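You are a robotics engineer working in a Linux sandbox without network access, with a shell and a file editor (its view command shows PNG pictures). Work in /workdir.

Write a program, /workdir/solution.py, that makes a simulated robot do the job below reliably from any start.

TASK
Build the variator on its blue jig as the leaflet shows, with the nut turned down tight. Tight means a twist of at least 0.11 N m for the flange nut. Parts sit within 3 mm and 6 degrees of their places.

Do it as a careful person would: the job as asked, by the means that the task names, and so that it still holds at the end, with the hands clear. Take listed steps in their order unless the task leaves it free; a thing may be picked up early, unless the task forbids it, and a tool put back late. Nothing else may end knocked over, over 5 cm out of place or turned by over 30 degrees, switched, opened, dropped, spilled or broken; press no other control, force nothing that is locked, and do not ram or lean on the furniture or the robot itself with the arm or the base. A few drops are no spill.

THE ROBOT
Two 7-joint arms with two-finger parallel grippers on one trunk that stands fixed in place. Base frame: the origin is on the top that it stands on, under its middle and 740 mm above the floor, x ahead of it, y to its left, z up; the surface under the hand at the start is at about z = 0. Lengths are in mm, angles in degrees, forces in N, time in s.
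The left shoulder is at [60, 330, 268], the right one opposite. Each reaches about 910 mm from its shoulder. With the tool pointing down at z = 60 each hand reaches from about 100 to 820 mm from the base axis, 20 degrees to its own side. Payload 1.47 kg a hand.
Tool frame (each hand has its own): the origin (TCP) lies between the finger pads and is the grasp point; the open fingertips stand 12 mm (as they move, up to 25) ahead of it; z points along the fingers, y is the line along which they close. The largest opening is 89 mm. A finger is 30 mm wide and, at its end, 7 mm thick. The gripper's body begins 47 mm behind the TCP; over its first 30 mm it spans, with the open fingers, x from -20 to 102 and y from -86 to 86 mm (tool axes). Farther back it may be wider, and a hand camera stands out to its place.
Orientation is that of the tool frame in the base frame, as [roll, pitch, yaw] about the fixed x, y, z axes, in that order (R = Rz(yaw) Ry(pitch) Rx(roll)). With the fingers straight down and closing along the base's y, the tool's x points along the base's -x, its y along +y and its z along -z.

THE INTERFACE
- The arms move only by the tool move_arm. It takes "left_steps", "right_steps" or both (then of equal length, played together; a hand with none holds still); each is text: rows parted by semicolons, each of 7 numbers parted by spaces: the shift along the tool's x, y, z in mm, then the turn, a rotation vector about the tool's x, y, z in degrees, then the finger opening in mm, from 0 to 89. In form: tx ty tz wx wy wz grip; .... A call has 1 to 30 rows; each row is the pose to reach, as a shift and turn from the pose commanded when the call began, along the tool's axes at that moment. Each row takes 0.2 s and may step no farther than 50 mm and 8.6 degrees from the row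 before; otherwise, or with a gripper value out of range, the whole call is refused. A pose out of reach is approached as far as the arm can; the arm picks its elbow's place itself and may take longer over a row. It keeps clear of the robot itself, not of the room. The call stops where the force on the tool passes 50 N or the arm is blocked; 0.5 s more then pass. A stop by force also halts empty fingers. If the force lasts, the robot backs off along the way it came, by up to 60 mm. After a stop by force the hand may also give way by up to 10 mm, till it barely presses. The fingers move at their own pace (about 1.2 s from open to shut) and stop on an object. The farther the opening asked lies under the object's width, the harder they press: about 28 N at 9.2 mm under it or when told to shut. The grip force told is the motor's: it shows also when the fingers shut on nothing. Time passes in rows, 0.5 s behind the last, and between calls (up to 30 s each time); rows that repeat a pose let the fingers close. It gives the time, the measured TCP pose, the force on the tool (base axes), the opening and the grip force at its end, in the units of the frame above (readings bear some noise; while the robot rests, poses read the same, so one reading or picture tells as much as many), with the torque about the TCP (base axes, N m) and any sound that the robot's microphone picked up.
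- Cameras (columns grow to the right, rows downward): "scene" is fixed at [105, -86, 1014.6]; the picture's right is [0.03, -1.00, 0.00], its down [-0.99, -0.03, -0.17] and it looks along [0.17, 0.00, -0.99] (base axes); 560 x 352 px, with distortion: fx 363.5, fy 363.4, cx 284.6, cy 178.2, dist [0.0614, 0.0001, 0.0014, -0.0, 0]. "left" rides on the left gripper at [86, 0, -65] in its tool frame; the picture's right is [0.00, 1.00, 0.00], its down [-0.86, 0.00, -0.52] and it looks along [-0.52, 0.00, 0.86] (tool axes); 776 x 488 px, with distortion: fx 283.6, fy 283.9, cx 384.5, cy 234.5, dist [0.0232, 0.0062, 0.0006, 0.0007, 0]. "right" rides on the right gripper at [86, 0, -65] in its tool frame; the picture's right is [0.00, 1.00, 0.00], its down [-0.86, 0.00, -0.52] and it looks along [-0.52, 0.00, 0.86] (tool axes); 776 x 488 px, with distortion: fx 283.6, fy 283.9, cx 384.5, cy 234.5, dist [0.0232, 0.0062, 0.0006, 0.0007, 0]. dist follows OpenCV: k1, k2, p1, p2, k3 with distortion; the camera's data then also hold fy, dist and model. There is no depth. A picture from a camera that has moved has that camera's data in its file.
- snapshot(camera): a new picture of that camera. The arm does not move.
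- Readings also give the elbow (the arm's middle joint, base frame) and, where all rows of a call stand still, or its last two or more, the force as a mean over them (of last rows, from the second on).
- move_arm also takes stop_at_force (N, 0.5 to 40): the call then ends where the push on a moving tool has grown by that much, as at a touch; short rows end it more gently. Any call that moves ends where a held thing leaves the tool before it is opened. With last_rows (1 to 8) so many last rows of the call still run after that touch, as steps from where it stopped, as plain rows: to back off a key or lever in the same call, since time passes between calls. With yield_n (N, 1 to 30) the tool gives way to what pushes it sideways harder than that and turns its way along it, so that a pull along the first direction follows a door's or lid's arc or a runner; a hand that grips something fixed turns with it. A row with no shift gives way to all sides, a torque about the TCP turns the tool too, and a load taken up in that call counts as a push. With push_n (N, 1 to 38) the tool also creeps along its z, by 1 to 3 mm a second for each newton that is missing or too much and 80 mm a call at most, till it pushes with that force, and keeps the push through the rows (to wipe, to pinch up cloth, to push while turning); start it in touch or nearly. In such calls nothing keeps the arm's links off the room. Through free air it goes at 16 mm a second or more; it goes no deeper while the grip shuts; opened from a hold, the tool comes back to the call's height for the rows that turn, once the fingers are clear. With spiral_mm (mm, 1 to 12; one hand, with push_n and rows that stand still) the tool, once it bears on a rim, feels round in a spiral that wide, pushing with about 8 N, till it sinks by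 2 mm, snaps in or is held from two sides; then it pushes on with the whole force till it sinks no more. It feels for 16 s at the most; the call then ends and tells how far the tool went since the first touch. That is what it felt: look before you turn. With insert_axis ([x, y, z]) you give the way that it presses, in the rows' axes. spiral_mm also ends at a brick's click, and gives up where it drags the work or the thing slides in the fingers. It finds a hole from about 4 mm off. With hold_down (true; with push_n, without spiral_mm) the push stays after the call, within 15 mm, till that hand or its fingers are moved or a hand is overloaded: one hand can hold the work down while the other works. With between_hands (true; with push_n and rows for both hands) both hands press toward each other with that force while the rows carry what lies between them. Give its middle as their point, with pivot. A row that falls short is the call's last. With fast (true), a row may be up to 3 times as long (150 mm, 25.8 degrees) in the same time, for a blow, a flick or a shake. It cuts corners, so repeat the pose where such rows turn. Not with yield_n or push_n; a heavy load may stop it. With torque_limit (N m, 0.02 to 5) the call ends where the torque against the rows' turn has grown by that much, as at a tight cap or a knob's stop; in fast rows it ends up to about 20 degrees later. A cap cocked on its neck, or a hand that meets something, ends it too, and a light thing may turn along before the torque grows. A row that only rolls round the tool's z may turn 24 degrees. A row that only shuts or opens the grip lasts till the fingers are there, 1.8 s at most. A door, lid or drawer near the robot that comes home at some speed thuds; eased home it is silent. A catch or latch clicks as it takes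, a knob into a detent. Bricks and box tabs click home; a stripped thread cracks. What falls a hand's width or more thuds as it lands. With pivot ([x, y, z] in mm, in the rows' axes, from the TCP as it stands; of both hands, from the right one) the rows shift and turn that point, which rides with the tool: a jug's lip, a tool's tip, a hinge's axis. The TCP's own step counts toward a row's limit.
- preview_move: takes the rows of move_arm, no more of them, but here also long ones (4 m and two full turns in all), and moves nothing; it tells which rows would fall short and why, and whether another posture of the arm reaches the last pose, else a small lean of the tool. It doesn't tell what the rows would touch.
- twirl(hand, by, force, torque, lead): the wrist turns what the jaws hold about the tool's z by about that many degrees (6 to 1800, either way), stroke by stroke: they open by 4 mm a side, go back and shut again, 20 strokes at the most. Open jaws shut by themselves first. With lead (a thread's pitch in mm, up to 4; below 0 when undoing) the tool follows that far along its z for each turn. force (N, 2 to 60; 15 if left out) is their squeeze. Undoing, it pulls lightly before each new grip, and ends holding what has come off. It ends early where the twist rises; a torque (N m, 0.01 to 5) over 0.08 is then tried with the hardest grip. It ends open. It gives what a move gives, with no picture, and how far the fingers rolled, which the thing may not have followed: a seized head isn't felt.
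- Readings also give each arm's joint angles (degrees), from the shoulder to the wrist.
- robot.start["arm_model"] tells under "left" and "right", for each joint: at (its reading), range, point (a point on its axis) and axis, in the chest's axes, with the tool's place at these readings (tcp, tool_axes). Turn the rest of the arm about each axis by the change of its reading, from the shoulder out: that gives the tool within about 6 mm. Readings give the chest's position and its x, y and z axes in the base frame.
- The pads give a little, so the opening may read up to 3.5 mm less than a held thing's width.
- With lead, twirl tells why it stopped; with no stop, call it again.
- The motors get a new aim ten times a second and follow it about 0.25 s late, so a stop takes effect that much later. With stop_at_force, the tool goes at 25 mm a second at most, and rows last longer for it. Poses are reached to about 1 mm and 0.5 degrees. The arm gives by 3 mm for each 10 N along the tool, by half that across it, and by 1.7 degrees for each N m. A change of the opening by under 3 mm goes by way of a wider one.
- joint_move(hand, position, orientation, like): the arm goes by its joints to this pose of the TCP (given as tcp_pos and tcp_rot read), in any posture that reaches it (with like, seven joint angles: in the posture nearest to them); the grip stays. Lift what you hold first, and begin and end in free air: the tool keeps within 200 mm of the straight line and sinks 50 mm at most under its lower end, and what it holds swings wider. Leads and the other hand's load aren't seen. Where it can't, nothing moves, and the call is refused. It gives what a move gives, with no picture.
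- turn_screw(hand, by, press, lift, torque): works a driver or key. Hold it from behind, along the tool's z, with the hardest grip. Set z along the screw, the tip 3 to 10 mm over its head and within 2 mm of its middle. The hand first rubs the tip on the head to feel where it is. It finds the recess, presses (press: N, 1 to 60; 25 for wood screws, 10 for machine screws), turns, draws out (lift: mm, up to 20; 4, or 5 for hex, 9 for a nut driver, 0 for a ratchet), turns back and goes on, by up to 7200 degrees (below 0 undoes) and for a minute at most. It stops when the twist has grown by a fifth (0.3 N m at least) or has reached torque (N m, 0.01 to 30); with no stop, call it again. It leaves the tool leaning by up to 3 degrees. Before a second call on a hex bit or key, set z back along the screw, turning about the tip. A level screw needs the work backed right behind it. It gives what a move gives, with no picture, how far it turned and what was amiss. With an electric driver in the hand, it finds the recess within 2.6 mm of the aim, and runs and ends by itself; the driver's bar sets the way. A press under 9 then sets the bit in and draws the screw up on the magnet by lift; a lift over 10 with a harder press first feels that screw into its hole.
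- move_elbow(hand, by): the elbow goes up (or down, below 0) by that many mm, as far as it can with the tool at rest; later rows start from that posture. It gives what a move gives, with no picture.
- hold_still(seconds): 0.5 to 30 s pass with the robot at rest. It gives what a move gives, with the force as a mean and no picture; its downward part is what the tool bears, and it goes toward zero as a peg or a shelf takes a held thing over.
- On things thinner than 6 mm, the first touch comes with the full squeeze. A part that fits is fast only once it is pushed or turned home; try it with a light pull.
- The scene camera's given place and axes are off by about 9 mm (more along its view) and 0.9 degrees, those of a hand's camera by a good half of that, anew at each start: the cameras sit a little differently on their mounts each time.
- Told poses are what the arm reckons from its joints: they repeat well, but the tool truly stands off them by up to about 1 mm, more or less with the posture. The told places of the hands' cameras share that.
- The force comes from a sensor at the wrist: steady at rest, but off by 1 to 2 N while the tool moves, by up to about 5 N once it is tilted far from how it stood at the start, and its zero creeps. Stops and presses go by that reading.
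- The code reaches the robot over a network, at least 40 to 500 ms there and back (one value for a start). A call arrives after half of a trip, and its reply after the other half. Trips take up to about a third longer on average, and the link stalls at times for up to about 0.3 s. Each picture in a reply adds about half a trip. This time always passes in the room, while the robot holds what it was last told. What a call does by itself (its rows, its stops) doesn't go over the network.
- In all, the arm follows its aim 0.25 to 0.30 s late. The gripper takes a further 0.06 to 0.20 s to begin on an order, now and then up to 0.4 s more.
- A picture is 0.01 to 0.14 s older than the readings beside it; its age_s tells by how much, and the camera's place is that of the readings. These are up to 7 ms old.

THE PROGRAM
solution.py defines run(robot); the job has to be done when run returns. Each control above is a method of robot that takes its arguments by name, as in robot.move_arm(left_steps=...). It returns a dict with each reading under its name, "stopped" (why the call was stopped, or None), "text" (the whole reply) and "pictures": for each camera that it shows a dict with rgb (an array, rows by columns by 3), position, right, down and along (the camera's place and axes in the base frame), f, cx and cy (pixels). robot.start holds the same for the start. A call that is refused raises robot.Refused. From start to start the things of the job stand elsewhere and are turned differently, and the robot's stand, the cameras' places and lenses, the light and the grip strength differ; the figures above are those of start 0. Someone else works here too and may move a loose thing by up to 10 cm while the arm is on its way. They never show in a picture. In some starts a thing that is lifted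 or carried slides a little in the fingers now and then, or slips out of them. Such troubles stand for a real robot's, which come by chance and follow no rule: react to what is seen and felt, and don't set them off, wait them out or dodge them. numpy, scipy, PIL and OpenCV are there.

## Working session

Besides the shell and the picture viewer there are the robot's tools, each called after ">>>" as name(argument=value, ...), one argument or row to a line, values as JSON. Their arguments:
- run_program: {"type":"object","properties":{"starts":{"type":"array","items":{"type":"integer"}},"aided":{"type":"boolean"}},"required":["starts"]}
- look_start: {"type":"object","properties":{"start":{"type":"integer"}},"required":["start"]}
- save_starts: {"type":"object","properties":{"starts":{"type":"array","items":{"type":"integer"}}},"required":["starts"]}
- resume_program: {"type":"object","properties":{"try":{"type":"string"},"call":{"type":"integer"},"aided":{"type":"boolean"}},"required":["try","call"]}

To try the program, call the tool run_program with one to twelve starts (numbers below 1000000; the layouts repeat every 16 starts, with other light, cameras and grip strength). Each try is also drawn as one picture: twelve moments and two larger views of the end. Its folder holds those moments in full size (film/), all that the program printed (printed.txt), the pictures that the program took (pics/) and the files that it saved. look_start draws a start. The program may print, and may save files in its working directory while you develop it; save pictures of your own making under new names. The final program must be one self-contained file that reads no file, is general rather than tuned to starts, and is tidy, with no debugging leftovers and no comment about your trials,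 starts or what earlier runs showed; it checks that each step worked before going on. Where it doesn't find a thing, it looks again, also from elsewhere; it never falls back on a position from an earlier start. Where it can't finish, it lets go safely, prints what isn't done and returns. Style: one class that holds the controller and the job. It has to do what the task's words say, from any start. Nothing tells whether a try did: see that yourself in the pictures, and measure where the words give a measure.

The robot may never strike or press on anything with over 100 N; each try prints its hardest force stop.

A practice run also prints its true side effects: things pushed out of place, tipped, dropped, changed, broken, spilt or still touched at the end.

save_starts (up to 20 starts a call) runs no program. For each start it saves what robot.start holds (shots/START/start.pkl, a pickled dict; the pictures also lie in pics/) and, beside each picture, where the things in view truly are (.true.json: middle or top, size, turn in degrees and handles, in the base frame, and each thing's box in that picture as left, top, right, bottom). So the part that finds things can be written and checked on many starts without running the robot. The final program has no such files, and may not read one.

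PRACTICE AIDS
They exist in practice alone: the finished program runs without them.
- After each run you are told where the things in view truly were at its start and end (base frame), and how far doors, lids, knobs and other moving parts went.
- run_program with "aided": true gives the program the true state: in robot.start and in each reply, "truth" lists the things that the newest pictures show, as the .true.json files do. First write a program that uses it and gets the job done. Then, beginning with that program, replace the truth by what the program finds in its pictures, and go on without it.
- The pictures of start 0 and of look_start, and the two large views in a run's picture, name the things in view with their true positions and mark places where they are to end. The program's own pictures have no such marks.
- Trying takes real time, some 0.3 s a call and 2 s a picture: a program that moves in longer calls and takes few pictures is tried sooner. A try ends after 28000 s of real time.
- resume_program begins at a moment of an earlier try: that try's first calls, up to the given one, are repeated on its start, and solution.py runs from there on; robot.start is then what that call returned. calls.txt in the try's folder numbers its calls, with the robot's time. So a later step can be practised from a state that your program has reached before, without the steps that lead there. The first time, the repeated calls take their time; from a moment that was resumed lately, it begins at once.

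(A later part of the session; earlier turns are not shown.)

```bash
cd /workdir/dev; cat p6_grips.py; cat mk.sh final.sh dev_tail.py x7.py x8.py x8a.py
```

```text
# ---------------------------------------------------------------- grips and seats

STEPS = ("spacer", "bush", "pulley") + ("roller",) * 6 + ("ramp",) + ("guide",) * 3 + ("washer", "nut")
CARRY_HEIGHT = 95  # what the hand carries passes over the jig's shaft

# On an upright part: the width between the fingers, the height of the grip and that of the fingertips.
GRIPS = {"spacer": (34, 5, 1), "bush": (24, 32, 24), "pulley": (34, 20, 15.8), "roller": (18, 8, 2),
         "ramp": (36.8, 16, 10.5), "guide": (12, 15.5, 11.5), "washer": (28, 4, 0.9), "nut": (18.7, 9, 3.5)}

# A roller is held by its end faces at one corner of the fingers, which lean so that they pass between hub and rim.
ROLLER_HOLD = centred("roller", np.array([-10.3, 0, tip_depth(14) + 3]), turn(AHEAD * 90))
ROLLER_LEAN = -25
NUT_TURN = 2200  # by about this much the nut turns on its way down the thread
RELEASE = {"roller": 5.3, "nut": 8}  # how high over its seat a part is when the hand has brought it there


def tilt_of(kind, axes):
    """By how much a part is tilted from how it stands in the variator."""
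    tilt = np.degrees(np.arccos(np.clip(axes[2, 2], -1, 1)))
    return tilt if kind in ("pulley", "ramp", "nut") else abs(wrap(tilt - 90 * (kind == "roller"), 180))


def at_rest(kind, pose):
    """The pose into which a part that is let go nearly the right way up settles on the table."""
    if kind == "roller":
        return centred(kind, at_height(middle(kind, pose), 9), spin(bearing(pose[1][:, 2]) + 90) @ turn(AHEAD * 90))
    return at_height(middle(kind, pose), 0), spin(bearing(pose[1][:, 0]))


def fingertips(tool, width):
    return place_points(tool, np.array([[x, 0, tip_depth(width)] for x in (-15, 15)]))


def underside(kind, pose):
    return min(place_points(pose, SHAPES[kind].edges[:, :3])[:, 2].min(), pose[0][2])


def grips(kind, pose):
    """The ways to take a part. With a direct one it can go straight to its seat; a skew one turns it as it shuts."""
    centre, axis, floor = middle(kind, pose), pose[1][:, 2], underside(kind, pose)
    if kind == "roller" and tilt_of(kind, pose[1]) < 20:
        for side, lean in itertools.product((90, -90), (-55, -40, -25, -10, 0, 15)):
            axes = downward(bearing(axis) + side, lean)
            tool = centre - axes @ middle(kind, ROLLER_HOLD), axes
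            yield Record(kind=kind, tool=tool, hold=ROLLER_HOLD, width=14, direct=True, opening=23, depth=0,
                         cost=abs(lean - ROLLER_LEAN) / 4)
    upright = abs(axis[2]) > 0.9
    width, band, low = GRIPS[kind]
    point, start, faces = at_height(centre, floor + band), bearing(pose[1][:, 0]), {"guide": 90, "nut": 60}.get(kind, 15)
    if not upright:
        point, low, start, faces = centre, 1.5, bearing(axis), 90 if kind == "roller" else 180
    if kind == "nut" and axis[2] < 0.9:
        point, width, faces = pose[0] + 1.2 * axis, 2 * SHAPES[kind].radius, 15 if upright else 180
    leans = (0, -15, -30, -45) + (() if kind in ("pulley", "ramp") else (10, 20, 30, -60, -70))
    for angle, lean, x in itertools.product(range(0, 360, 15), leans, (0, -9, 9, -12.5, 12.5)):
        skew, slope = wrap(angle, faces), np.radians(lean)
        lowest = floor + (min(low, band - 13) if lean and upright and kind in ("bush", "guide") else low)
        depth = (point[2] - lowest - 15 * abs(np.sin(slope)) + x * np.sin(slope)) / np.cos(slope)
        least, most = (-2.5, 0) if kind == "guide" and not upright else (-1 if lean < -65 else 1.5, 8)
        if depth > least and abs(skew) < 31:
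            axes = downward(start + angle, lean)
            across = 14 if kind == "roller" and not upright and abs(wrap(angle, 180)) > 45 else width
            tool = point - axes @ [x, 0, tip_depth(across) - min(depth, most)], axes
            hold = compose(invert(tool), centred(kind, centre, spin(skew) @ pose[1]))
            direct = lean == x == skew == 0 and tilt_of(kind, pose[1]) < 20 and kind != "roller"
            direct &= kind != "guide" or hold[1][0, 0] > 0.9
            yield Record(kind=kind, tool=tool, hold=hold, width=across, direct=direct, depth=min(depth, most),
                         opening=across + (6 if kind == "pulley" else 9) + (not upright) * abs(skew) / 7,
                         cost=abs(lean) / 4 + abs(x) / 3 + abs(skew) / 2 + 2 * max(0, 4 - depth))


def tilted_grips(kind, pose):
    """The grips for a part that lies anyhow: those of the nearest stances, tilted along with it, and shallower ones."""
    centre, axis = middle(kind, pose), pose[1][:, 2]
    for tilt in np.degrees(np.arccos(np.clip(axis[2], -1, 1))) - np.array([0, 90, 180]):
        back = turn(unit(np.cross(UP, axis)) * tilt)
        for grip in grips(kind, centred(kind, centre, back.T @ pose[1])) if abs(tilt) < 55 else ():
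            axes = back @ grip.tool[1]
            lean, roll = abs(axes[2, :2])
            for shy in np.arange(0, max(grip.depth - 1, 1), 2) if roll < 0.35 and axes[2, 2] < -0.7 else ():
                tool = centre + back @ (grip.tool[0] - centre) - shy * axes[:, 2], axes
                yield Record(kind=kind, tool=tool, hold=raised(grip.hold, shy), width=grip.width, direct=False,
                             opening=grip.opening - 3 * (kind == "roller"),
                             cost=grip.cost + 8 * lean + 30 * roll + 1.5 * shy)


def ways_to_take(part):
    return (tilted_grips if is_fallen(part) else grips)(part.kind, part.pose)


def strokes(part):
    """The ways to push a part by its top with a corner of the shut fingers: (way, first pose, last pose)."""
    points = place_points(part.pose, SHAPES[part.kind].edges[:, :3])
    for angle, heading, depth in itertools.product(range(0, 360, 20), range(0, 360, 30), (3, 5, 7)):
        way, axes, crown = spin(angle)[:, 0], downward(heading, -35), points[points[:, 2] > part.top - depth]
        corner = at_height(crown.mean(0), part.top - depth) - axes @ [-15, 0, tip_depth(0)]
        reach = ((crown.mean(0) - crown) @ way).max() + 2 + 7 * abs(way @ axes[:, 1])
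        yield way, (corner - way * reach, axes), (corner + way * (10 - reach), axes)


def seats(kind):
    """The part that a kind is lined up with, and its seats in that part's frame."""
    if kind == "roller":
        return "pulley", [centred(kind, spin(angle) @ [27, 0, 15], downward(angle + 180, ROLLER_LEAN) @ ROLLER_HOLD[1])
                          for angle in range(30, 360, 60)]
    if kind == "guide":
        return "pulley", [(spin(angle) @ [37.4, 0, 18], spin(angle)) for angle in range(0, 360, 120)]
    base, z, angles = {"spacer": ("jig", 16, range(0, 360, 15)), "bush": ("jig", 22, range(0, 360, 15)),
                       "pulley": ("jig", 22, (60, 180, 300)), "ramp": ("pulley", 22, (0, 120, 240)),
                       "washer": ("ramp", 21, range(0, 360, 15)), "nut": ("ramp", 25.5, range(0, 360, 15))}[kind]
    return base, [(UP * z, spin(angle)) for angle in angles]


def aloof(tool):
    """The tool drawn back along its fingers' plane if it is close to an arm's column."""
    outward = min((at_height(tool[0] - foot.centre, 0) for foot in FEET[:2]), key=length)
    back = unit(at_height(tool[1][:, 0], 0))
    return tool[0] + back * np.sign(back @ outward) * max(0, 118 - length(outward)), tool[1]


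def is_alike(a, b):
    return length(a[0] - b[0]) < 15 and length(turn_vector(a[1].T @ b[1])) < 20


#!/bin/bash
# usage: mk.sh [run call] ; env STOP=n EXP=file
cd /workdir/dev; cat p[1-9]_*.py dev_tail.py > ../solution.py
[ -n "$1" ] && echo "RESUME = ('$1', $2)" >> ../solution.py
[ -n "$STOP" ] && echo "STOP_AFTER = $STOP" >> ../solution.py
[ -n "$EXP" ] && cat $EXP >> ../solution.py
python -m py_compile ../solution.py && rm -rf ../__pycache__
#!/bin/bash
# builds the clean solution.py
cd /workdir/dev; cat p[1-9]_*.py | grep -v '# DEV$' > ../solution.py
python -m py_compile ../solution.py && rm -rf ../__pycache__
grep -n "note(\|checkpoint\|DEV\|print(\|open(" ../solution.py; wc -l ../solution.py; awk 'length>125' ../solution.py | wc -l
python -m pyflakes ../solution.py 2>/dev/null


# ================= development layer
import pickle, os, traceback, time
np.set_printoptions(suppress=True, precision=2, linewidth=220)
RESUME = None
STOP_AFTER = 99
class Counter:
    def __init__(s, robot, n=0): s.r, s.n, s.start, s.Refused = robot, n, robot.start, robot.Refused
    def __getattr__(s, name):
        f = getattr(s.r, name)
        def g(**k):
            r = f(**k); s.last = r; s.n += 1
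            return r
        return g
def _fmt(a):
    if isinstance(a, (float, np.floating)): return '%.2f' % a
    if isinstance(a, np.ndarray): return '[' + ' '.join(('%.2f' if len(a) < 7 else '%.0f') % x for x in a.ravel()) + ']'
    return str(a).replace('\n', ' | ')
def _crop(view, items, others, n=360):
    kind, pose = items[0]; c = middle(kind, pose); half = max(24, SHAPES[kind].radius * 1.35)
    u0, v0 = project(view, c); s = n / 2 / (half * view.focal[0] / max(30, (c - view.camera[0]) @ view.camera[1][:, 2]))
    rgb = (view.tones * np.float32(0.001)) ** 2
    im = cv2.warpAffine(rgb, np.array([[s, 0, n / 2 - s * u0], [0, s, n / 2 - s * v0]]), (n, n), flags=cv2.INTER_CUBIC)
    im = (np.clip(im / np.percentile(rgb, 99.7), 0, 1) ** 0.7 * 255).astype(np.uint8).copy()
    for kind, pose in items:
        for u, v in project(view, place_points(pose, visible_edges(view, kind, pose, others)[0])).reshape(-1, 2):
            cv2.circle(im, (int((s * (u - u0) + n / 2) * 16), int((s * (v - v0) + n / 2) * 16)), 14, (255, 0, 0), -1, cv2.LINE_AA, 4)
    return im
def note(self, *a, show=None):
    line = '%d %.0fs ' % (self.robot.n, self.reading['t']) + ' '.join(_fmt(x) for x in a)
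    with open('log.txt', 'a') as f: f.write(line + '\n')
    if a[0].isupper() and a[0] != 'PLAN': print(line[:160])
    if show:
        im = _crop(*show); cv2.putText(im, '%d %s' % (show[0].n, a[0]), (4, 16), 0, 0.55, (0, 255, 0), 1, cv2.LINE_AA)
        os.makedirs('crops', exist_ok=True); self.shown = getattr(self, 'shown', 0) + 1
        cv2.imwrite('c_%04d_%03d_%s.jpg' % (self.robot.n, self.shown, a[0].replace(' ', '_')), im[:, :, ::-1])
def checkpoint(self):
    state = {k: v for k, v in self.__dict__.items() if k not in ('robot', 'reading')}
    if 'bare' in self.room.__dict__: self.room.bare = self.room.bare.astype(np.float16)
    pickle.dump(state, open('state_%d.pk' % self.robot.n, 'wb'))
    self.note('checkpoint', len(self.fitted) - 1)
    if len(self.fitted) - 1 >= STOP_AFTER: raise SystemExit
_look = Builder.look
def look(self, hand):
    view = _look(self, hand); view.n = self.robot.n; r = self.robot.last
    pickle.dump(dict(picture={k: (cv2.imencode('.png', v)[1] if k == 'rgb' else v) for k, v in r['pictures'][hand].items()}, hand=hand, tool=view.tool, opening=view.opening, camera=view.camera,
                     truth=r.get('truth'), fitted=self.fitted, loose=self.loose, held=self.held), open('v_%04d.pk' % view.n, 'wb'))
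    return view
Builder.note, Builder.checkpoint, Builder.look = note, checkpoint, look
def run(robot):
    b = Builder(Counter(robot)) if not RESUME else Builder.__new__(Builder)
    if RESUME:
        b.__dict__.update(pickle.load(open('/workdir/runs/%s/state_%d.pk' % RESUME[:2], 'rb'))); b.robot = Counter(robot, RESUME[-1]); b.reading = robot.start; Builder.survey = lambda self: None
        b.room.own = b.room.table & (map_points(0)[..., 1] < b.room.left)
        b.leeway = 0; b.jams = []; b.__dict__.setdefault('trail', {h: [] for h in HANDS})
        if len(RESUME) > 2: b.aim = {h: b.tool(h) for h in HANDS}; b.opening = {h: b.width(h) for h in HANDS}; b.parked = set()
    try: EXPERIMENT(b) if 'EXPERIMENT' in globals() else b.build()
    except SystemExit: pass
    except Exception: print(traceback.format_exc()[-700:])
    import resource
    print('fitted', len(b.fitted) - 1, 't', b.reading['t'], 'calls', b.robot.n, 'MB', resource.getrusage(0).ru_maxrss // 1024)
_line_up=Builder.line_up
def line_up(self,goal):
    if not hasattr(self,'rng'): self.rng=np.random.default_rng(int(abs(self.fitted[0].pose[0][0]*1e5))%99991); self.done=set()
    k=len(self.fitted); held=self.held
    if k not in self.done:
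        self.done.add(k)
        if self.rng.random()<PROB.get(held.kind,0.5):
            hand=held.hand; off=self.rng.choice([0,0,15,35]); a=self.rng.uniform(0,360)
            pose=hovering(goal.tool,0,held) if self.rng.random()<.6 else self.aim[hand]
            self.move(hand,(pose[0]+spin(a)[:,0]*off,pose[1]))
            c=place_points(self.tool(hand),middle(held.kind,held.hold))-self.fitted[0].pose[0]
            self.move(hand,opening=held.width+9); self.move(hand,opening=held.width-12)
            T=self.robot.snapshot(camera=hand)['truth']; jig=self.fitted[0].pose[0]
            old=[middle(t.kind,t.pose) for t in self.known()]
            T=[t for t in T if held.kind in t['name'].replace('pulley bush','bush') and all(apart(t['centre'],o)>4 for o,q in zip(old,self.known()) if q.kind==held.kind) and t['centre'][1]<self.room.left]
            self.note('DROP',held.kind,'from r=%.0f'%apart(c,UP),['r=%.0f z=%.0f tilt %s'%(apart(t['centre'],jig),t['centre'][2],t['tilt']) for t in T])
            return []
    return _line_up(self,goal)
Builder.line_up=line_up
PROB={'spacer':.3,'bush':.4,'pulley':.4,'roller':.4,'ramp':.6,'guide':.4,'washer':.8,'nut':.9}
_note=Builder.note
def quiet(self,*a,**k):
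    _note(self,*((a[0].lower(),)+a[1:] if a[0] in('SEEK','LOST','REFUSED') else a),**k)
Builder.note=quiet
def EXPERIMENT(b):
    kind=STEPS[len(b.fitted)-1]; hand=min(HANDS,key=lambda h:apart(b.tool(h)[0],b.fitted[0].pose[0]))
    gone=min((p for p in b.loose if p.kind==kind),key=lambda p:apart(p.pose[0],TAKEN)); b.loose=[p for p in b.loose if p is not gone]
    b.held=Record(kind=kind,hand=hand,width=GRIPS[kind][0]); n=len(b.fitted)
    b.recover()
    if len(b.fitted)==n: b.fit(kind)
    b.look_down_at(b.fitted[0].pose[0])
def EXPERIMENT(b):
    kind=STEPS[len(b.fitted)-1]; hand=min(HANDS,key=lambda h:apart(b.tool(h)[0],b.fitted[0].pose[0]))
    gone=min((p for p in b.loose if p.kind==kind),key=lambda p:apart(p.pose[0],TAKEN)); b.loose=[p for p in b.loose if p is not gone]
    b.held=Record(kind=kind,hand=hand,width=GRIPS[kind][0]); n=len(b.fitted)
    b.recover()
    if len(b.fitted)==n: b.fit(kind)
    b.look_down_at(b.fitted[0].pose[0])
TAKEN=(485,-307)
```

```bash
cd /workdir/dev; (cat x8.py; echo "TAKEN=(183,172)") > x8a.py; EXP=x8a.py ./mk.sh 037_start91 92,112; ls ../runs | tail -15; sed -n 1,307p p5_map.py
```

```text
037_start82
037_start84
037_start90
037_start91
037_start92
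037_start94
038_start100
038_start101
038_start102
038_start103
038_start104
038_start105
038_start106
038_start107
039_start82
# ---------------------------------------------------------------- the table from above
# Maps have a pixel for each mm; rows run along x and columns along y.

MAP_CORNER, MAP_SIZE = np.array([-60, -720]), (760, 1200)
FEET = block((60, 330), 330, 50), block((60, -330), 330, 50), block((0, 0), 110, 50)  # of the arms and the camera post
WORK_WIDTH = 860  # the job's parts lie within this distance of the wall
NUT_ON_SIDE = 104  # its tilt when it lies on its flange's rim and a flat
LEAST_MERIT = {"plain": 0.48, "blue": 0.33, "dark": 0.3}  # the edge score from which a fit counts as a part


def map_points(z, step=1):
    x, y = (MAP_CORNER[k] + np.arange(0, MAP_SIZE[k], step) + (step - 1) / 2 for k in (0, 1))
    return np.stack(np.broadcast_arrays(x[:, None], y, z), -1, dtype=np.float32)


def map_value(image, points):
    cells = np.clip(np.round(points[..., :2] - MAP_CORNER).astype(int), 0, np.array(MAP_SIZE) - 1)
    return image[cells[..., 0], cells[..., 1]]


def vantage(view, points):
    """How well a view shows these points: high from near and from straight above, 0 if hidden."""
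    ray = view.camera[0] - points
    seen = in_sight(view, points)
    for foot in FEET:
        share = np.clip(((foot.centre - points) * ray)[..., :2].sum(-1) / (apart(ray, UP) ** 2 + 1), 0, 1)
        seen &= block_gap(points + ray * share[..., None], foot) > 0
    return seen * unit(ray)[..., 2] ** 6 * (300 / length(ray)) ** 2


def overhead(views, z):
    """The views merged into a map of colours at one height, and the weight behind each pixel."""
    points, total, weights = map_points(z, 5), 0, 1e-6
    for view in views:
        pixels = cv2.resize(project(view, points).astype(np.float32), MAP_SIZE[::-1])
        weight = vantage(view, points).astype(np.float32)
        weight *= cv2.blur(cv2.erode(np.float32(weight > 0), np.ones((3, 3))), (3, 3))
        weight = cv2.resize(weight, MAP_SIZE[::-1])
        total, weights = total + shades_at(view, pixels) * weight[..., None], weights + weight
    return (total + 1e-6) / weights[..., None], weights


def colour_marks(shades):
    """Lightness, blueness and yellowness as against the wood."""
    red, green, blue = np.moveaxis(np.log(shades + 1e-3), -1, 0)
    return (red + green + blue) / 3, blue - red, green - 0.6 * red - 0.4 * blue


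def surroundings(image, size):
    """The median of a map over a window of this size."""
    coarse = cv2.resize(image, None, fx=0.125, fy=0.125, interpolation=cv2.INTER_AREA)
    return cv2.resize(ndimage.median_filter(coarse, size // 8), image.shape[::-1])


def patches(mask, half, tolerance):
    """The poses of a mask's oblong patches of about these half sizes, the nearest first."""
    mask = cv2.morphologyEx(np.uint8(mask), cv2.MORPH_CLOSE, np.ones((5, 5), np.uint8))
    mask = cv2.morphologyEx(mask, cv2.MORPH_OPEN, cv2.getStructuringElement(cv2.MORPH_ELLIPSE, (35, 35)))
    poses = []
    for outline in cv2.findContours(mask.T.copy(), cv2.RETR_EXTERNAL, cv2.CHAIN_APPROX_SIMPLE)[0]:
        centre, sides, angle = cv2.minAreaRect(outline)
        if (abs(np.sort(sides) / 2 - half) < tolerance).all():
            poses.append((at_height(centre + MAP_CORNER, 0), spin(wrap(angle + 90 * (sides[0] > sides[1]), 180))))
    return sorted(poses, key=lambda pose: length(pose[0]))


def blue_plates(views):
    return patches(colour_marks(cv2.GaussianBlur(overhead(views, 8)[0], (0, 0), 2))[1] > 0.35, (45, 60), 16)


def read_room(views, room, jig):
    """The wall at the table's right edge, the leaflet's foot, the batten and how far bare wood reaches."""
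    shades, weights = overhead(views, 0)
    light, blue, yellow = colour_marks(cv2.GaussianBlur(shades, (0, 0), 1.5))
    x, y, _ = np.moveaxis(map_points(0), -1, 0)
    seen = weights > 0.001
    strip = seen & (x > 150) & (x < 450)
    wood = (strip & (blue < 0.15)).sum(0) > np.maximum(0.6 * strip.sum(0), 20)
    wall = y[0, ndimage.binary_opening(wood, np.ones(15)).argmax()]
    paper = seen & (blue > 0.2) & (light > -0.3) & (x > 400) & (y > wall + 20) & (y < 320)
    paper = ndimage.binary_opening(paper, np.ones((5, 150)))
    leaflet = room.leaflet
    if paper.any():
        foot = y[paper & (x < x[paper].min() + 15)]
        leaflet = x[paper].min(), foot.min(), foot.max()
    dark = (yellow - surroundings(yellow, 200) < -0.025) | (light - surroundings(light, 200) < -0.3)
    battens = []
    for centre, axes in patches(dark & seen & (y > wall + 20), (30, 122), 25):
        poses = [(centre, spin(angle) @ axes) for angle in range(-6, 7)]
        merit, pose = search(best_views(views, centre, 3), "batten", poses, 16)
        if merit > 0.3:
            battens.append(Record(kind="batten", pose=pose))
    table = (y > wall + 8) & (x < leaflet[0] + np.where((y < leaflet[1] - 40) | (y > leaflet[2] + 40), 80, -3))
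    table &= np.all([apart(map_points(0), foot.centre) > foot.radius + 18 for foot in FEET], 0)
    bare = ndimage.distance_transform_edt(table & seen & ~dark & (blue < 0.25) & (yellow < 0.08))
    return Record(wall=wall, jamb=jig[0] - 130, left=wall + WORK_WIDTH, leaflet=leaflet, battens=battens, table=table,
                  own=table & (y < wall + WORK_WIDTH), bare=bare)


def ring_pattern(radii):
    """The field of edge directions of rings round one middle."""
    rows, columns = np.mgrid[-50:51, -50:51]
    rings = sum(np.exp(-(np.hypot(rows, columns) - radius) ** 2) / radius for radius in radii)
    doubled = 2 * np.arctan2(rows, columns)
    return np.dstack([rings * np.cos(doubled), rings * np.sin(doubled)])


def outline_patterns(kind):
    """The fields of edge directions of a part's outline from above, for each way in which it may rest."""
    for pose in resting_poses(kind, np.array([50, 50, 0]), tumbled=True):
        outline = cv2.convexHull(np.int32(np.round(place_points(pose, SHAPES[kind].edges[:, :3])[:, 1::-1])))
        filled = cv2.fillConvexPoly(np.zeros((101, 101, 3), np.float32), outline, (0.7, 0.7, 0.7))
        yield edge_field(cv2.GaussianBlur(filled, (0, 0), 1.2))


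def likeness(views, kind, tumbled=False):
    """A map that is high where a part of this kind may be."""
    shape = SHAPES[kind]
    shades, weights = overhead(views, shape.mark[0] if not tumbled else shape.radius)
    light, blue, _ = colour_marks(shades)
    if shape.tone == "blue":
        blue = cv2.GaussianBlur(blue, (0, 0), 2)
        found = cv2.morphologyEx(blue, cv2.MORPH_TOPHAT, np.ones((35, 35), np.uint8)) * (blue > 0.4)
        found = cv2.GaussianBlur(found, (0, 0), 4) - 0.12
    elif shape.tone == "dark":
        found = cv2.GaussianBlur(surroundings(light, 80) - light, (0, 0), 4) - 0.25
    else:
        field = edge_field(np.sqrt(shades * WOOD))
        found = np.full(MAP_SIZE, -1.0)
        for pattern in outline_patterns(kind) if tumbled else [ring_pattern(shape.mark[1:])]:
            pattern = pattern / length(pattern).sum()
            found = np.maximum(found, sum(cv2.filter2D(field[..., k], -1, pattern[..., k]) for k in (0, 1)) - 0.15)
    return found * (weights > 0.01)


def peaks(image, spacing, count):
    """The places of a map's highest peaks over 0."""
    top = cv2.dilate(image, np.ones((spacing, spacing), np.uint8))
    cells = np.argwhere((image == top) & (image > 0))
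    return [at_height(cell + MAP_CORNER, 0) for cell in sorted(cells, key=lambda cell: -image[tuple(cell)])[:count]]


def resting_poses(kind, spot, floors=(0,), tumbled=False):
    """The ways in which a part may rest at a spot."""
    shape = SHAPES[kind]
    stances = [(np.eye(3), shape.height / 2, shape.period)]
    if kind == "roller" or (tumbled and kind == "bush"):
        stances.append((turn(AHEAD * 90), shape.radius, 180))
    if tumbled and kind == "guide":
        stances += [(turn(AHEAD * 90), 6, 360), (turn(LEFT * 90), 6, 180), (turn(LEFT * -90), 6, 180)]
    if tumbled and kind == "nut":
        stances += [(turn(AHEAD * 180), 6.5, 60), (turn(AHEAD * NUT_ON_SIDE), 11, 360)]
    step = 15 if shape.radius < 20 else 4
    return [centred(kind, at_height(spot, floor + rest), spin(angle) @ axes)
            for floor in floors for axes, rest, period in stances for angle in range(0, max(period, 1), step)]


def best_views(views, point, count=2):
    """The views that show a point best, each from another side."""
    ranked = sorted(((vantage(view, point) * in_sight(view, point, 25), view) for view in views), key=lambda v: -v[0])
    chosen = []
    for worth, view in ranked:
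        ray = unit(view.camera[0] - point)
        if worth > 0.1 * ranked[0][0] and all(ray @ unit(other.camera[0] - point) < 0.97 for other in chosen):
            chosen.append(view)
    return chosen[:count]


def floors_at(things, spot):
    """The heights on which a small part may rest at this spot."""
    floors = set()
    for radius in (2, 6):
        columns = at_height(spot, 0) + ring(radius, 0)[:, None, :3] + np.arange(0.5, 80)[:, None] * UP
        filled = [columns[is_inside(kind, place_points(invert(pose), columns))][:, 2] + 0.5
                  for kind, pose in neighbours(things, spot) if kind != "roller"]
        floors.add(np.concatenate(filled + [[0]]).max())
    return floors


def is_shown(view, kind, pose, others):
    """Whether a fair share of a part at this pose would be seen past the other things."""
    return len(visible_edges(view, kind, pose, others)[0]) > max(12, 0.45 * len(visible_edges(view, kind, pose)[0]))


def has_tone(view, kind, pose, merit):
    """Whether a dark or blue part shows its colour inside its outline; edges alone also match the jig or the batten."""
    tone = SHAPES[kind].tone
    share = 0.7 if tone == "dark" else 0.85
    inner = share * place_points(pose, SHAPES[kind].edges[:, :3]) + (1 - share) * middle(kind, pose)
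    shades = shades_at(view, project(view, inner)[None])[0]
    light, blue, _ = colour_marks(np.median(shades, 0))
    toned = {"dark": light < (-0.42 if -0.15 < blue < 0.5 else -1.1),
             "blue": np.percentile(colour_marks(shades)[1], 75) > 0.97 - max(0, merit - 0.55)}
    return tone == "plain" or (toned[tone] and in_sight(view, middle(kind, pose)))


def credit(room, kind, pose):
    """An allowance on the edge score of a bright part that lies on bare wood, which its sides mirror."""
    return 0.14 * (SHAPES[kind].tone == "plain" and abs(pose[1][2, 2]) < 0.9 and map_value(room.bare, pose[0]) > 12)


def is_plausible(views, kind, pose, merit):
    """Whether a fit with this edge score is a part: its tone is right and not too much of it is said to be hidden."""
    least = LEAST_MERIT[SHAPES[kind].tone]
    return (merit > least and score(views, kind, pose)[0] > 0.6 * least
            and any(has_tone(view, kind, pose, merit) for view in views))


def is_certain(part, room):
    """Whether a find is clear enough to end a search. Past the job's side of the table lie other dark and plain things."""
    tone = SHAPES[part.kind].tone
    return part.merit > (0.7 if part.pose[0][1] > room.left and tone != "blue" else LEAST_MERIT[tone] + 0.17)


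def find_parts(views, room, kind, count, known, area=None, tumbled=False):
    """Up to so many parts of a kind besides the known things, on the job's side of the table or in another area."""
    plain = SHAPES[kind].tone == "plain" and not tumbled
    found = likeness(views, kind, tumbled) * (room.own if area is None else room.table & area)

    def vacant(spot):
        return all(apart(spot, middle(thing.kind, thing.pose)) > 8 for thing in known + parts)

    parts, fits = [], []
    spots = (spot for spot in peaks(found, 9, 300) if vacant(spot) and max(floors_at(known, spot)) < (1 if plain else 17))
    for spot in itertools.islice(spots, count + 11):
        nearest, others, floors = best_views(views, at_height(spot, 10)), neighbours(known, spot), floors_at(known, spot)
        if not nearest:
            continue
        merit, pose = search(nearest, kind, resting_poses(kind, spot, floors, tumbled), 3 if plain else 6, others)
        merit += credit(room, kind, pose)
        if is_plausible(nearest, kind, pose, merit):
            fits.append((merit + (0 if plain else 0.5 * map_value(found, spot)), merit, pose))
    for _, merit, pose in sorted(fits, key=first, reverse=True):
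        if vacant(middle(kind, pose)):
            parts.append(Record(kind=kind, pose=pose, merit=merit))
    return parts[:count]


def neighbours(things, point):
    """The things that may hide something at this point."""
    return [(thing.kind, thing.pose) for thing in things if apart(thing.pose[0], point) < SHAPES[thing.kind].radius + 50]


# ---------------------------------------------------------------- parts that fall on the work

def relief(things):
    """The highest points of the jig and of what is on it, on a grid of 1 mm."""
    grid = np.arange(-70.0, 71)
    tops = at_height(things[0].pose[0], 0) + np.stack(np.broadcast_arrays(grid[:, None], grid, 0), -1)
    for z, thing in itertools.product(range(1, SHAPES["jig"].height + 1), things):
        tops[is_inside(thing.kind, place_points(invert(thing.pose), tops * [1, 1, 0] + UP * (z - 0.5))), 2] = z
    return tops


def toned_share(views, kind, axes, centres):
    """For each of these places of a dark or blue part, how much of it shows its colour."""
    shape = SHAPES[kind]
    if shape.tone == "plain":
        return np.ones(len(centres))
    inner = centres[:, None] + 0.85 * place_points(centred(kind, np.zeros(3), axes), shape.edges[::5, :3])
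    light, blue, _ = colour_marks(np.hstack([shades_at(view, project(view, inner)) for view in views]))
    return (blue > 0.8 if shape.tone == "blue" else (light < -0.42) & (blue < 0.5)).mean(1)


def find_fallen(views, kind, things):
    """The likeliest place of a part that has fallen on the jig or on the work and lies there anyhow, if there is one."""
    shape, tops, random = SHAPES[kind], relief(things), np.random.default_rng(0)
    others = [(thing.kind, thing.pose) for thing in things]

    def resting(axes, spots):
        points = place_points(centred(kind, np.zeros(3), axes), shape.edges[::1 + len(shape.edges) // 120, :3])
        cells = np.int16(spots[:, None, :2] + points[:, :2] - tops[0, 0, :2] + 0.5).clip(0, len(tops) - 1)
        return spots + UP * np.percentile(tops[cells[..., 0], cells[..., 1], 2] - points[:, 2], 94, axis=1)[:, None]

    def best_at(axes, centres):
        """Poses that show few edges fit anywhere, so they count for less."""
        pose, shifts = centred(kind, centres.mean(0), axes), centres - centres.mean(0)
        results = [support(view, kind, pose, shifts, coarse=True) for view in views]
        worth = sum(values * count ** 0.5 for values, count in results) * toned_share(views, kind, axes, centres)
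        return worth.max(), (pose[0] + shifts[worth.argmax()], axes)

    spots = map_points(0, 2).reshape(-1, 3)
    spots = spots[apart(spots, things[0].pose[0]) < 50 + shape.radius]
    vacant = [apart(spots, middle(kind, pose)) > 12 for other, pose in others if other == kind]
    spots = spots[np.all(vacant + [toned_share(views, kind, np.eye(3), resting(np.eye(3), spots)) > 0.3], 0)]
    if not len(spots):
        return []
    sway, count = (15, 60) if shape.radius > 20 else (90, 200 if shape.tone == "plain" else 400)
    turns = [turn(random.normal(size=3) * [sway, sway, 0]) @ spin(random.random() * 360) for _ in range(count)]
    fits = [best_at(axes, resting(axes, spots)) for axes in turns]
    nudges = np.array(list(itertools.product((-1, 0, 1), (-1, 0, 1), range(-4, 5))))
    for keep, sway in ((30, 10), (15, 6), (6, 4), (3, 2)):
        fits = [max((best_at(turn(random.normal(size=3) * sway * (k > 0)) @ pose[1], middle(kind, pose) + nudges)
                     for k in range(12)), key=first) for _, pose in sorted(fits, key=first)[-keep:]]
    place, axes = max(fits, key=first)[1]
    pose = max(((place, axes @ spin(angle)) for angle in range(0, max(1, shape.period), 3)),
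               key=lambda pose: score(views, kind, pose, others=others)[0])
    pose = refine(views, kind, pose, [2, 2, 2, 5, 5, 5], others)
    solid = KDTree(np.vstack([tops[tops[..., 2] > depth] - UP * depth for depth in range(0, 80, 2)]))
    return [Record(kind=kind, pose=pose, merit=score(views, kind, pose, others=others)[0], views=views, ground=solid,
                   top=place_points(pose, shape.edges[:, :3])[:, 2].max())]


def is_fallen(part):
    return hasattr(part, "ground")
```

>>> resume_program(
  try="037_start91",
  call=112,
)

```text
start 91: the program ran to its end; ended at 318 s after 60 calls; force stops 0; side effects: none; picture: runs/040_start91/film.png
truly, at the start (base frame, mm): spacer ring middle [394.0, -102.0, 3.0], turned 42.0 degrees; pulley bush middle [233.0, 57.0, 20.0], turned -75.0 degrees; pulley half middle [182.0, 172.0, 17.0], turned -115.0 degrees; ramp plate middle [420.0, 149.0, 11.0], turned -16.0 degrees; roller weight middle [371.0, -215.0, 9.0], turned 151.0 degrees; roller weight middle [491.0, -118.0, 9.0], turned -4.0 degrees; roller weight middle [197.0, -68.0, 9.0], turned 114.0 degrees; roller weight middle [130.0, -218.0, 9.0], turned 55.0 degrees; roller weight middle [130.0, -110.0, 9.0], turned 179.0 degrees; roller weight middle [323.0, -219.0, 9.0], turned 48.0 degrees; slide guide middle [290.0, 46.0, 9.0], turned -43.0 degrees; slide guide middle [443.0, -65.0, 9.0], turned 58.0 degrees; slide guide middle [196.0, 29.0, 9.0], turned -113.0 degrees; thick washer middle [491.0, -18.0, 2.0], turned 170.0 degrees; flange nut middle [273.0, -140.0, 7.0], turned 176.0 degrees; grooved batten middle [340.0, -280.0, 7.0], turned -90.0 degrees
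truly, at the end (base frame, mm): spacer ring middle [335.0, 13.0, 11.0], turned -153.0 degrees; pulley bush middle [300.0, -45.0, 36.0], turned -63.0 degrees; pulley half middle [300.0, -45.0, 33.0], turned -91.0 degrees; ramp plate middle [420.0, 149.0, 11.0], turned -16.0 degrees; roller weight middle [371.0, -215.0, 9.0], turned 151.0 degrees; roller weight middle [491.0, -118.0, 9.0], turned -4.0 degrees; roller weight middle [197.0, -68.0, 9.0], turned 114.0 degrees; roller weight middle [130.0, -218.0, 9.0], turned 55.0 degrees; roller weight middle [130.0, -110.0, 9.0], turned 179.0 degrees; roller weight middle [323.0, -219.0, 9.0], turned 48.0 degrees; slide guide middle [290.0, 46.0, 9.0], turned -43.0 degrees; slide guide middle [443.0, -65.0, 9.0], turned 58.0 degrees; slide guide middle [196.0, 29.0, 9.0], turned -113.0 degrees; thick washer middle [491.0, -18.0, 2.0], turned 170.0 degrees; flange nut middle [273.0, -140.0, 7.0], turned 176.0 degrees; grooved batten middle [340.0, -280.0, 7.0], turned -90.0 degrees
112 205s LOST pulley [299.20 -30.50 136.10] 22.00
114 207s SEEK pulley 0
120 215s SEEK pulley 2
125 234s FALLEN pulley [302.74 -49.44 68.39] [0.17 -0.25 0.95] 0.83 [1.00]
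fitted 3 t 317.8 calls 172 MB 227
```

```bash
cd /workdir/runs; grep -v " jm \| mv " 040_start91/log.txt | cut -c1-170; grep -v " jm \| mv " 037_start91/log.txt | cut -c1-170 | head -30
```

```text
112 205s LOST pulley [299.20 -30.50 136.10] 22.00
114 207s SEEK pulley 0
120 215s SEEK pulley 2
125 234s FALLEN pulley [302.74 -49.44 68.39] [0.17 -0.25 0.95] 0.83 [1.00]
125 234s PLAN pulley table_goals right 7.80 [306.96 -55.56 91.36] 128.56 17.90
128 253s sight pulley [302.66 -49.48 68.01] 0.77
131 257s sight pulley [302.62 -49.49 67.90] 0.81
144 280s PLAN pulley seat_goals right 4.87 [414.24 34.57 40.64] -165.20 -0.00
147 284s sight pulley [414.31 33.99 16.50] 165.55 0.85
150 289s sight pulley [414.38 33.84 16.76] 165.56 0.84
160 302s hold [-0.36 0.88 0.24] [-0.00 -0.00 0.39] 0.79
160 302s base jig [300.35 -45.64 -0.26] [0.42 -0.69 0.12] 0.03 0.69
162 307s short pulley 0 0 -2.92
167 312s seated pulley [300.96 -46.74 38.24] 1.25 179.91 0.50
40 74s checkpoint 0
40 74s PLAN spacer seat_goals left 6.11 [394.28 -102.65 25.84] 135.00 -0.00
43 105s sight spacer [394.02 -101.84 3.00] 10.00 0.60
46 112s sight spacer [394.07 -101.89 3.19] 10.00 0.69
59 127s DROP spacer from r=15 ['r=67 z=11 tilt 180']
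59 127s lost spacer [308.40 -32.50 120.30] 21.50
61 130s seek spacer 0
66 136s seek spacer 2 [334.89 12.25 11.00] [0.00 0.00 1.00] 0.56
70 143s seated spacer [302.48 -45.26 19.00] 2.51 5.00 0.53
70 143s checkpoint 1
70 143s PLAN bush seat_goals left 2.85 [233.66 56.90 49.39] 135.00 -0.00
74 149s sight bush [233.41 57.26 20.00] -10.00 0.78
77 154s sight bush [233.47 57.29 20.27] -10.00 0.65
85 164s hold [-0.73 -0.04 0.80] [-0.00 -0.00 0.00] 0.90
85 164s base jig [299.93 -44.95 -0.38] [-0.11 -0.23 -0.38] -0.03 0.62
87 170s short bush 0 0 -2.85
92 174s seated bush [300.69 -45.64 41.62] 1.03 29.97 0.63
92 174s checkpoint 2
92 174s PLAN pulley seat_goals right 28.43 [182.79 172.12 40.64] -99.56 -0.00
96 183s sight pulley [182.93 171.76 16.50] 34.60 0.87
99 188s sight pulley [182.97 171.72 16.97] 34.64 0.81
112 205s DROP pulley from r=15 ['r=5 z=68 tilt 18']
112 205s lost pulley [299.30 -30.30 136.20] 22.00
114 207s seek pulley 0
119 214s seek pulley 2
125 237s seated pulley [301.66 -46.98 38.12] 2.67 65.04 0.32
125 237s seated pulley [298.11 -43.60 38.12] 2.27 55.93 0.27
148 278s seek pulley 10
153 298s no way left [52.79 211.16 154.96] 0
158 306s no way left [50.93 -118.76 154.96] 0
```

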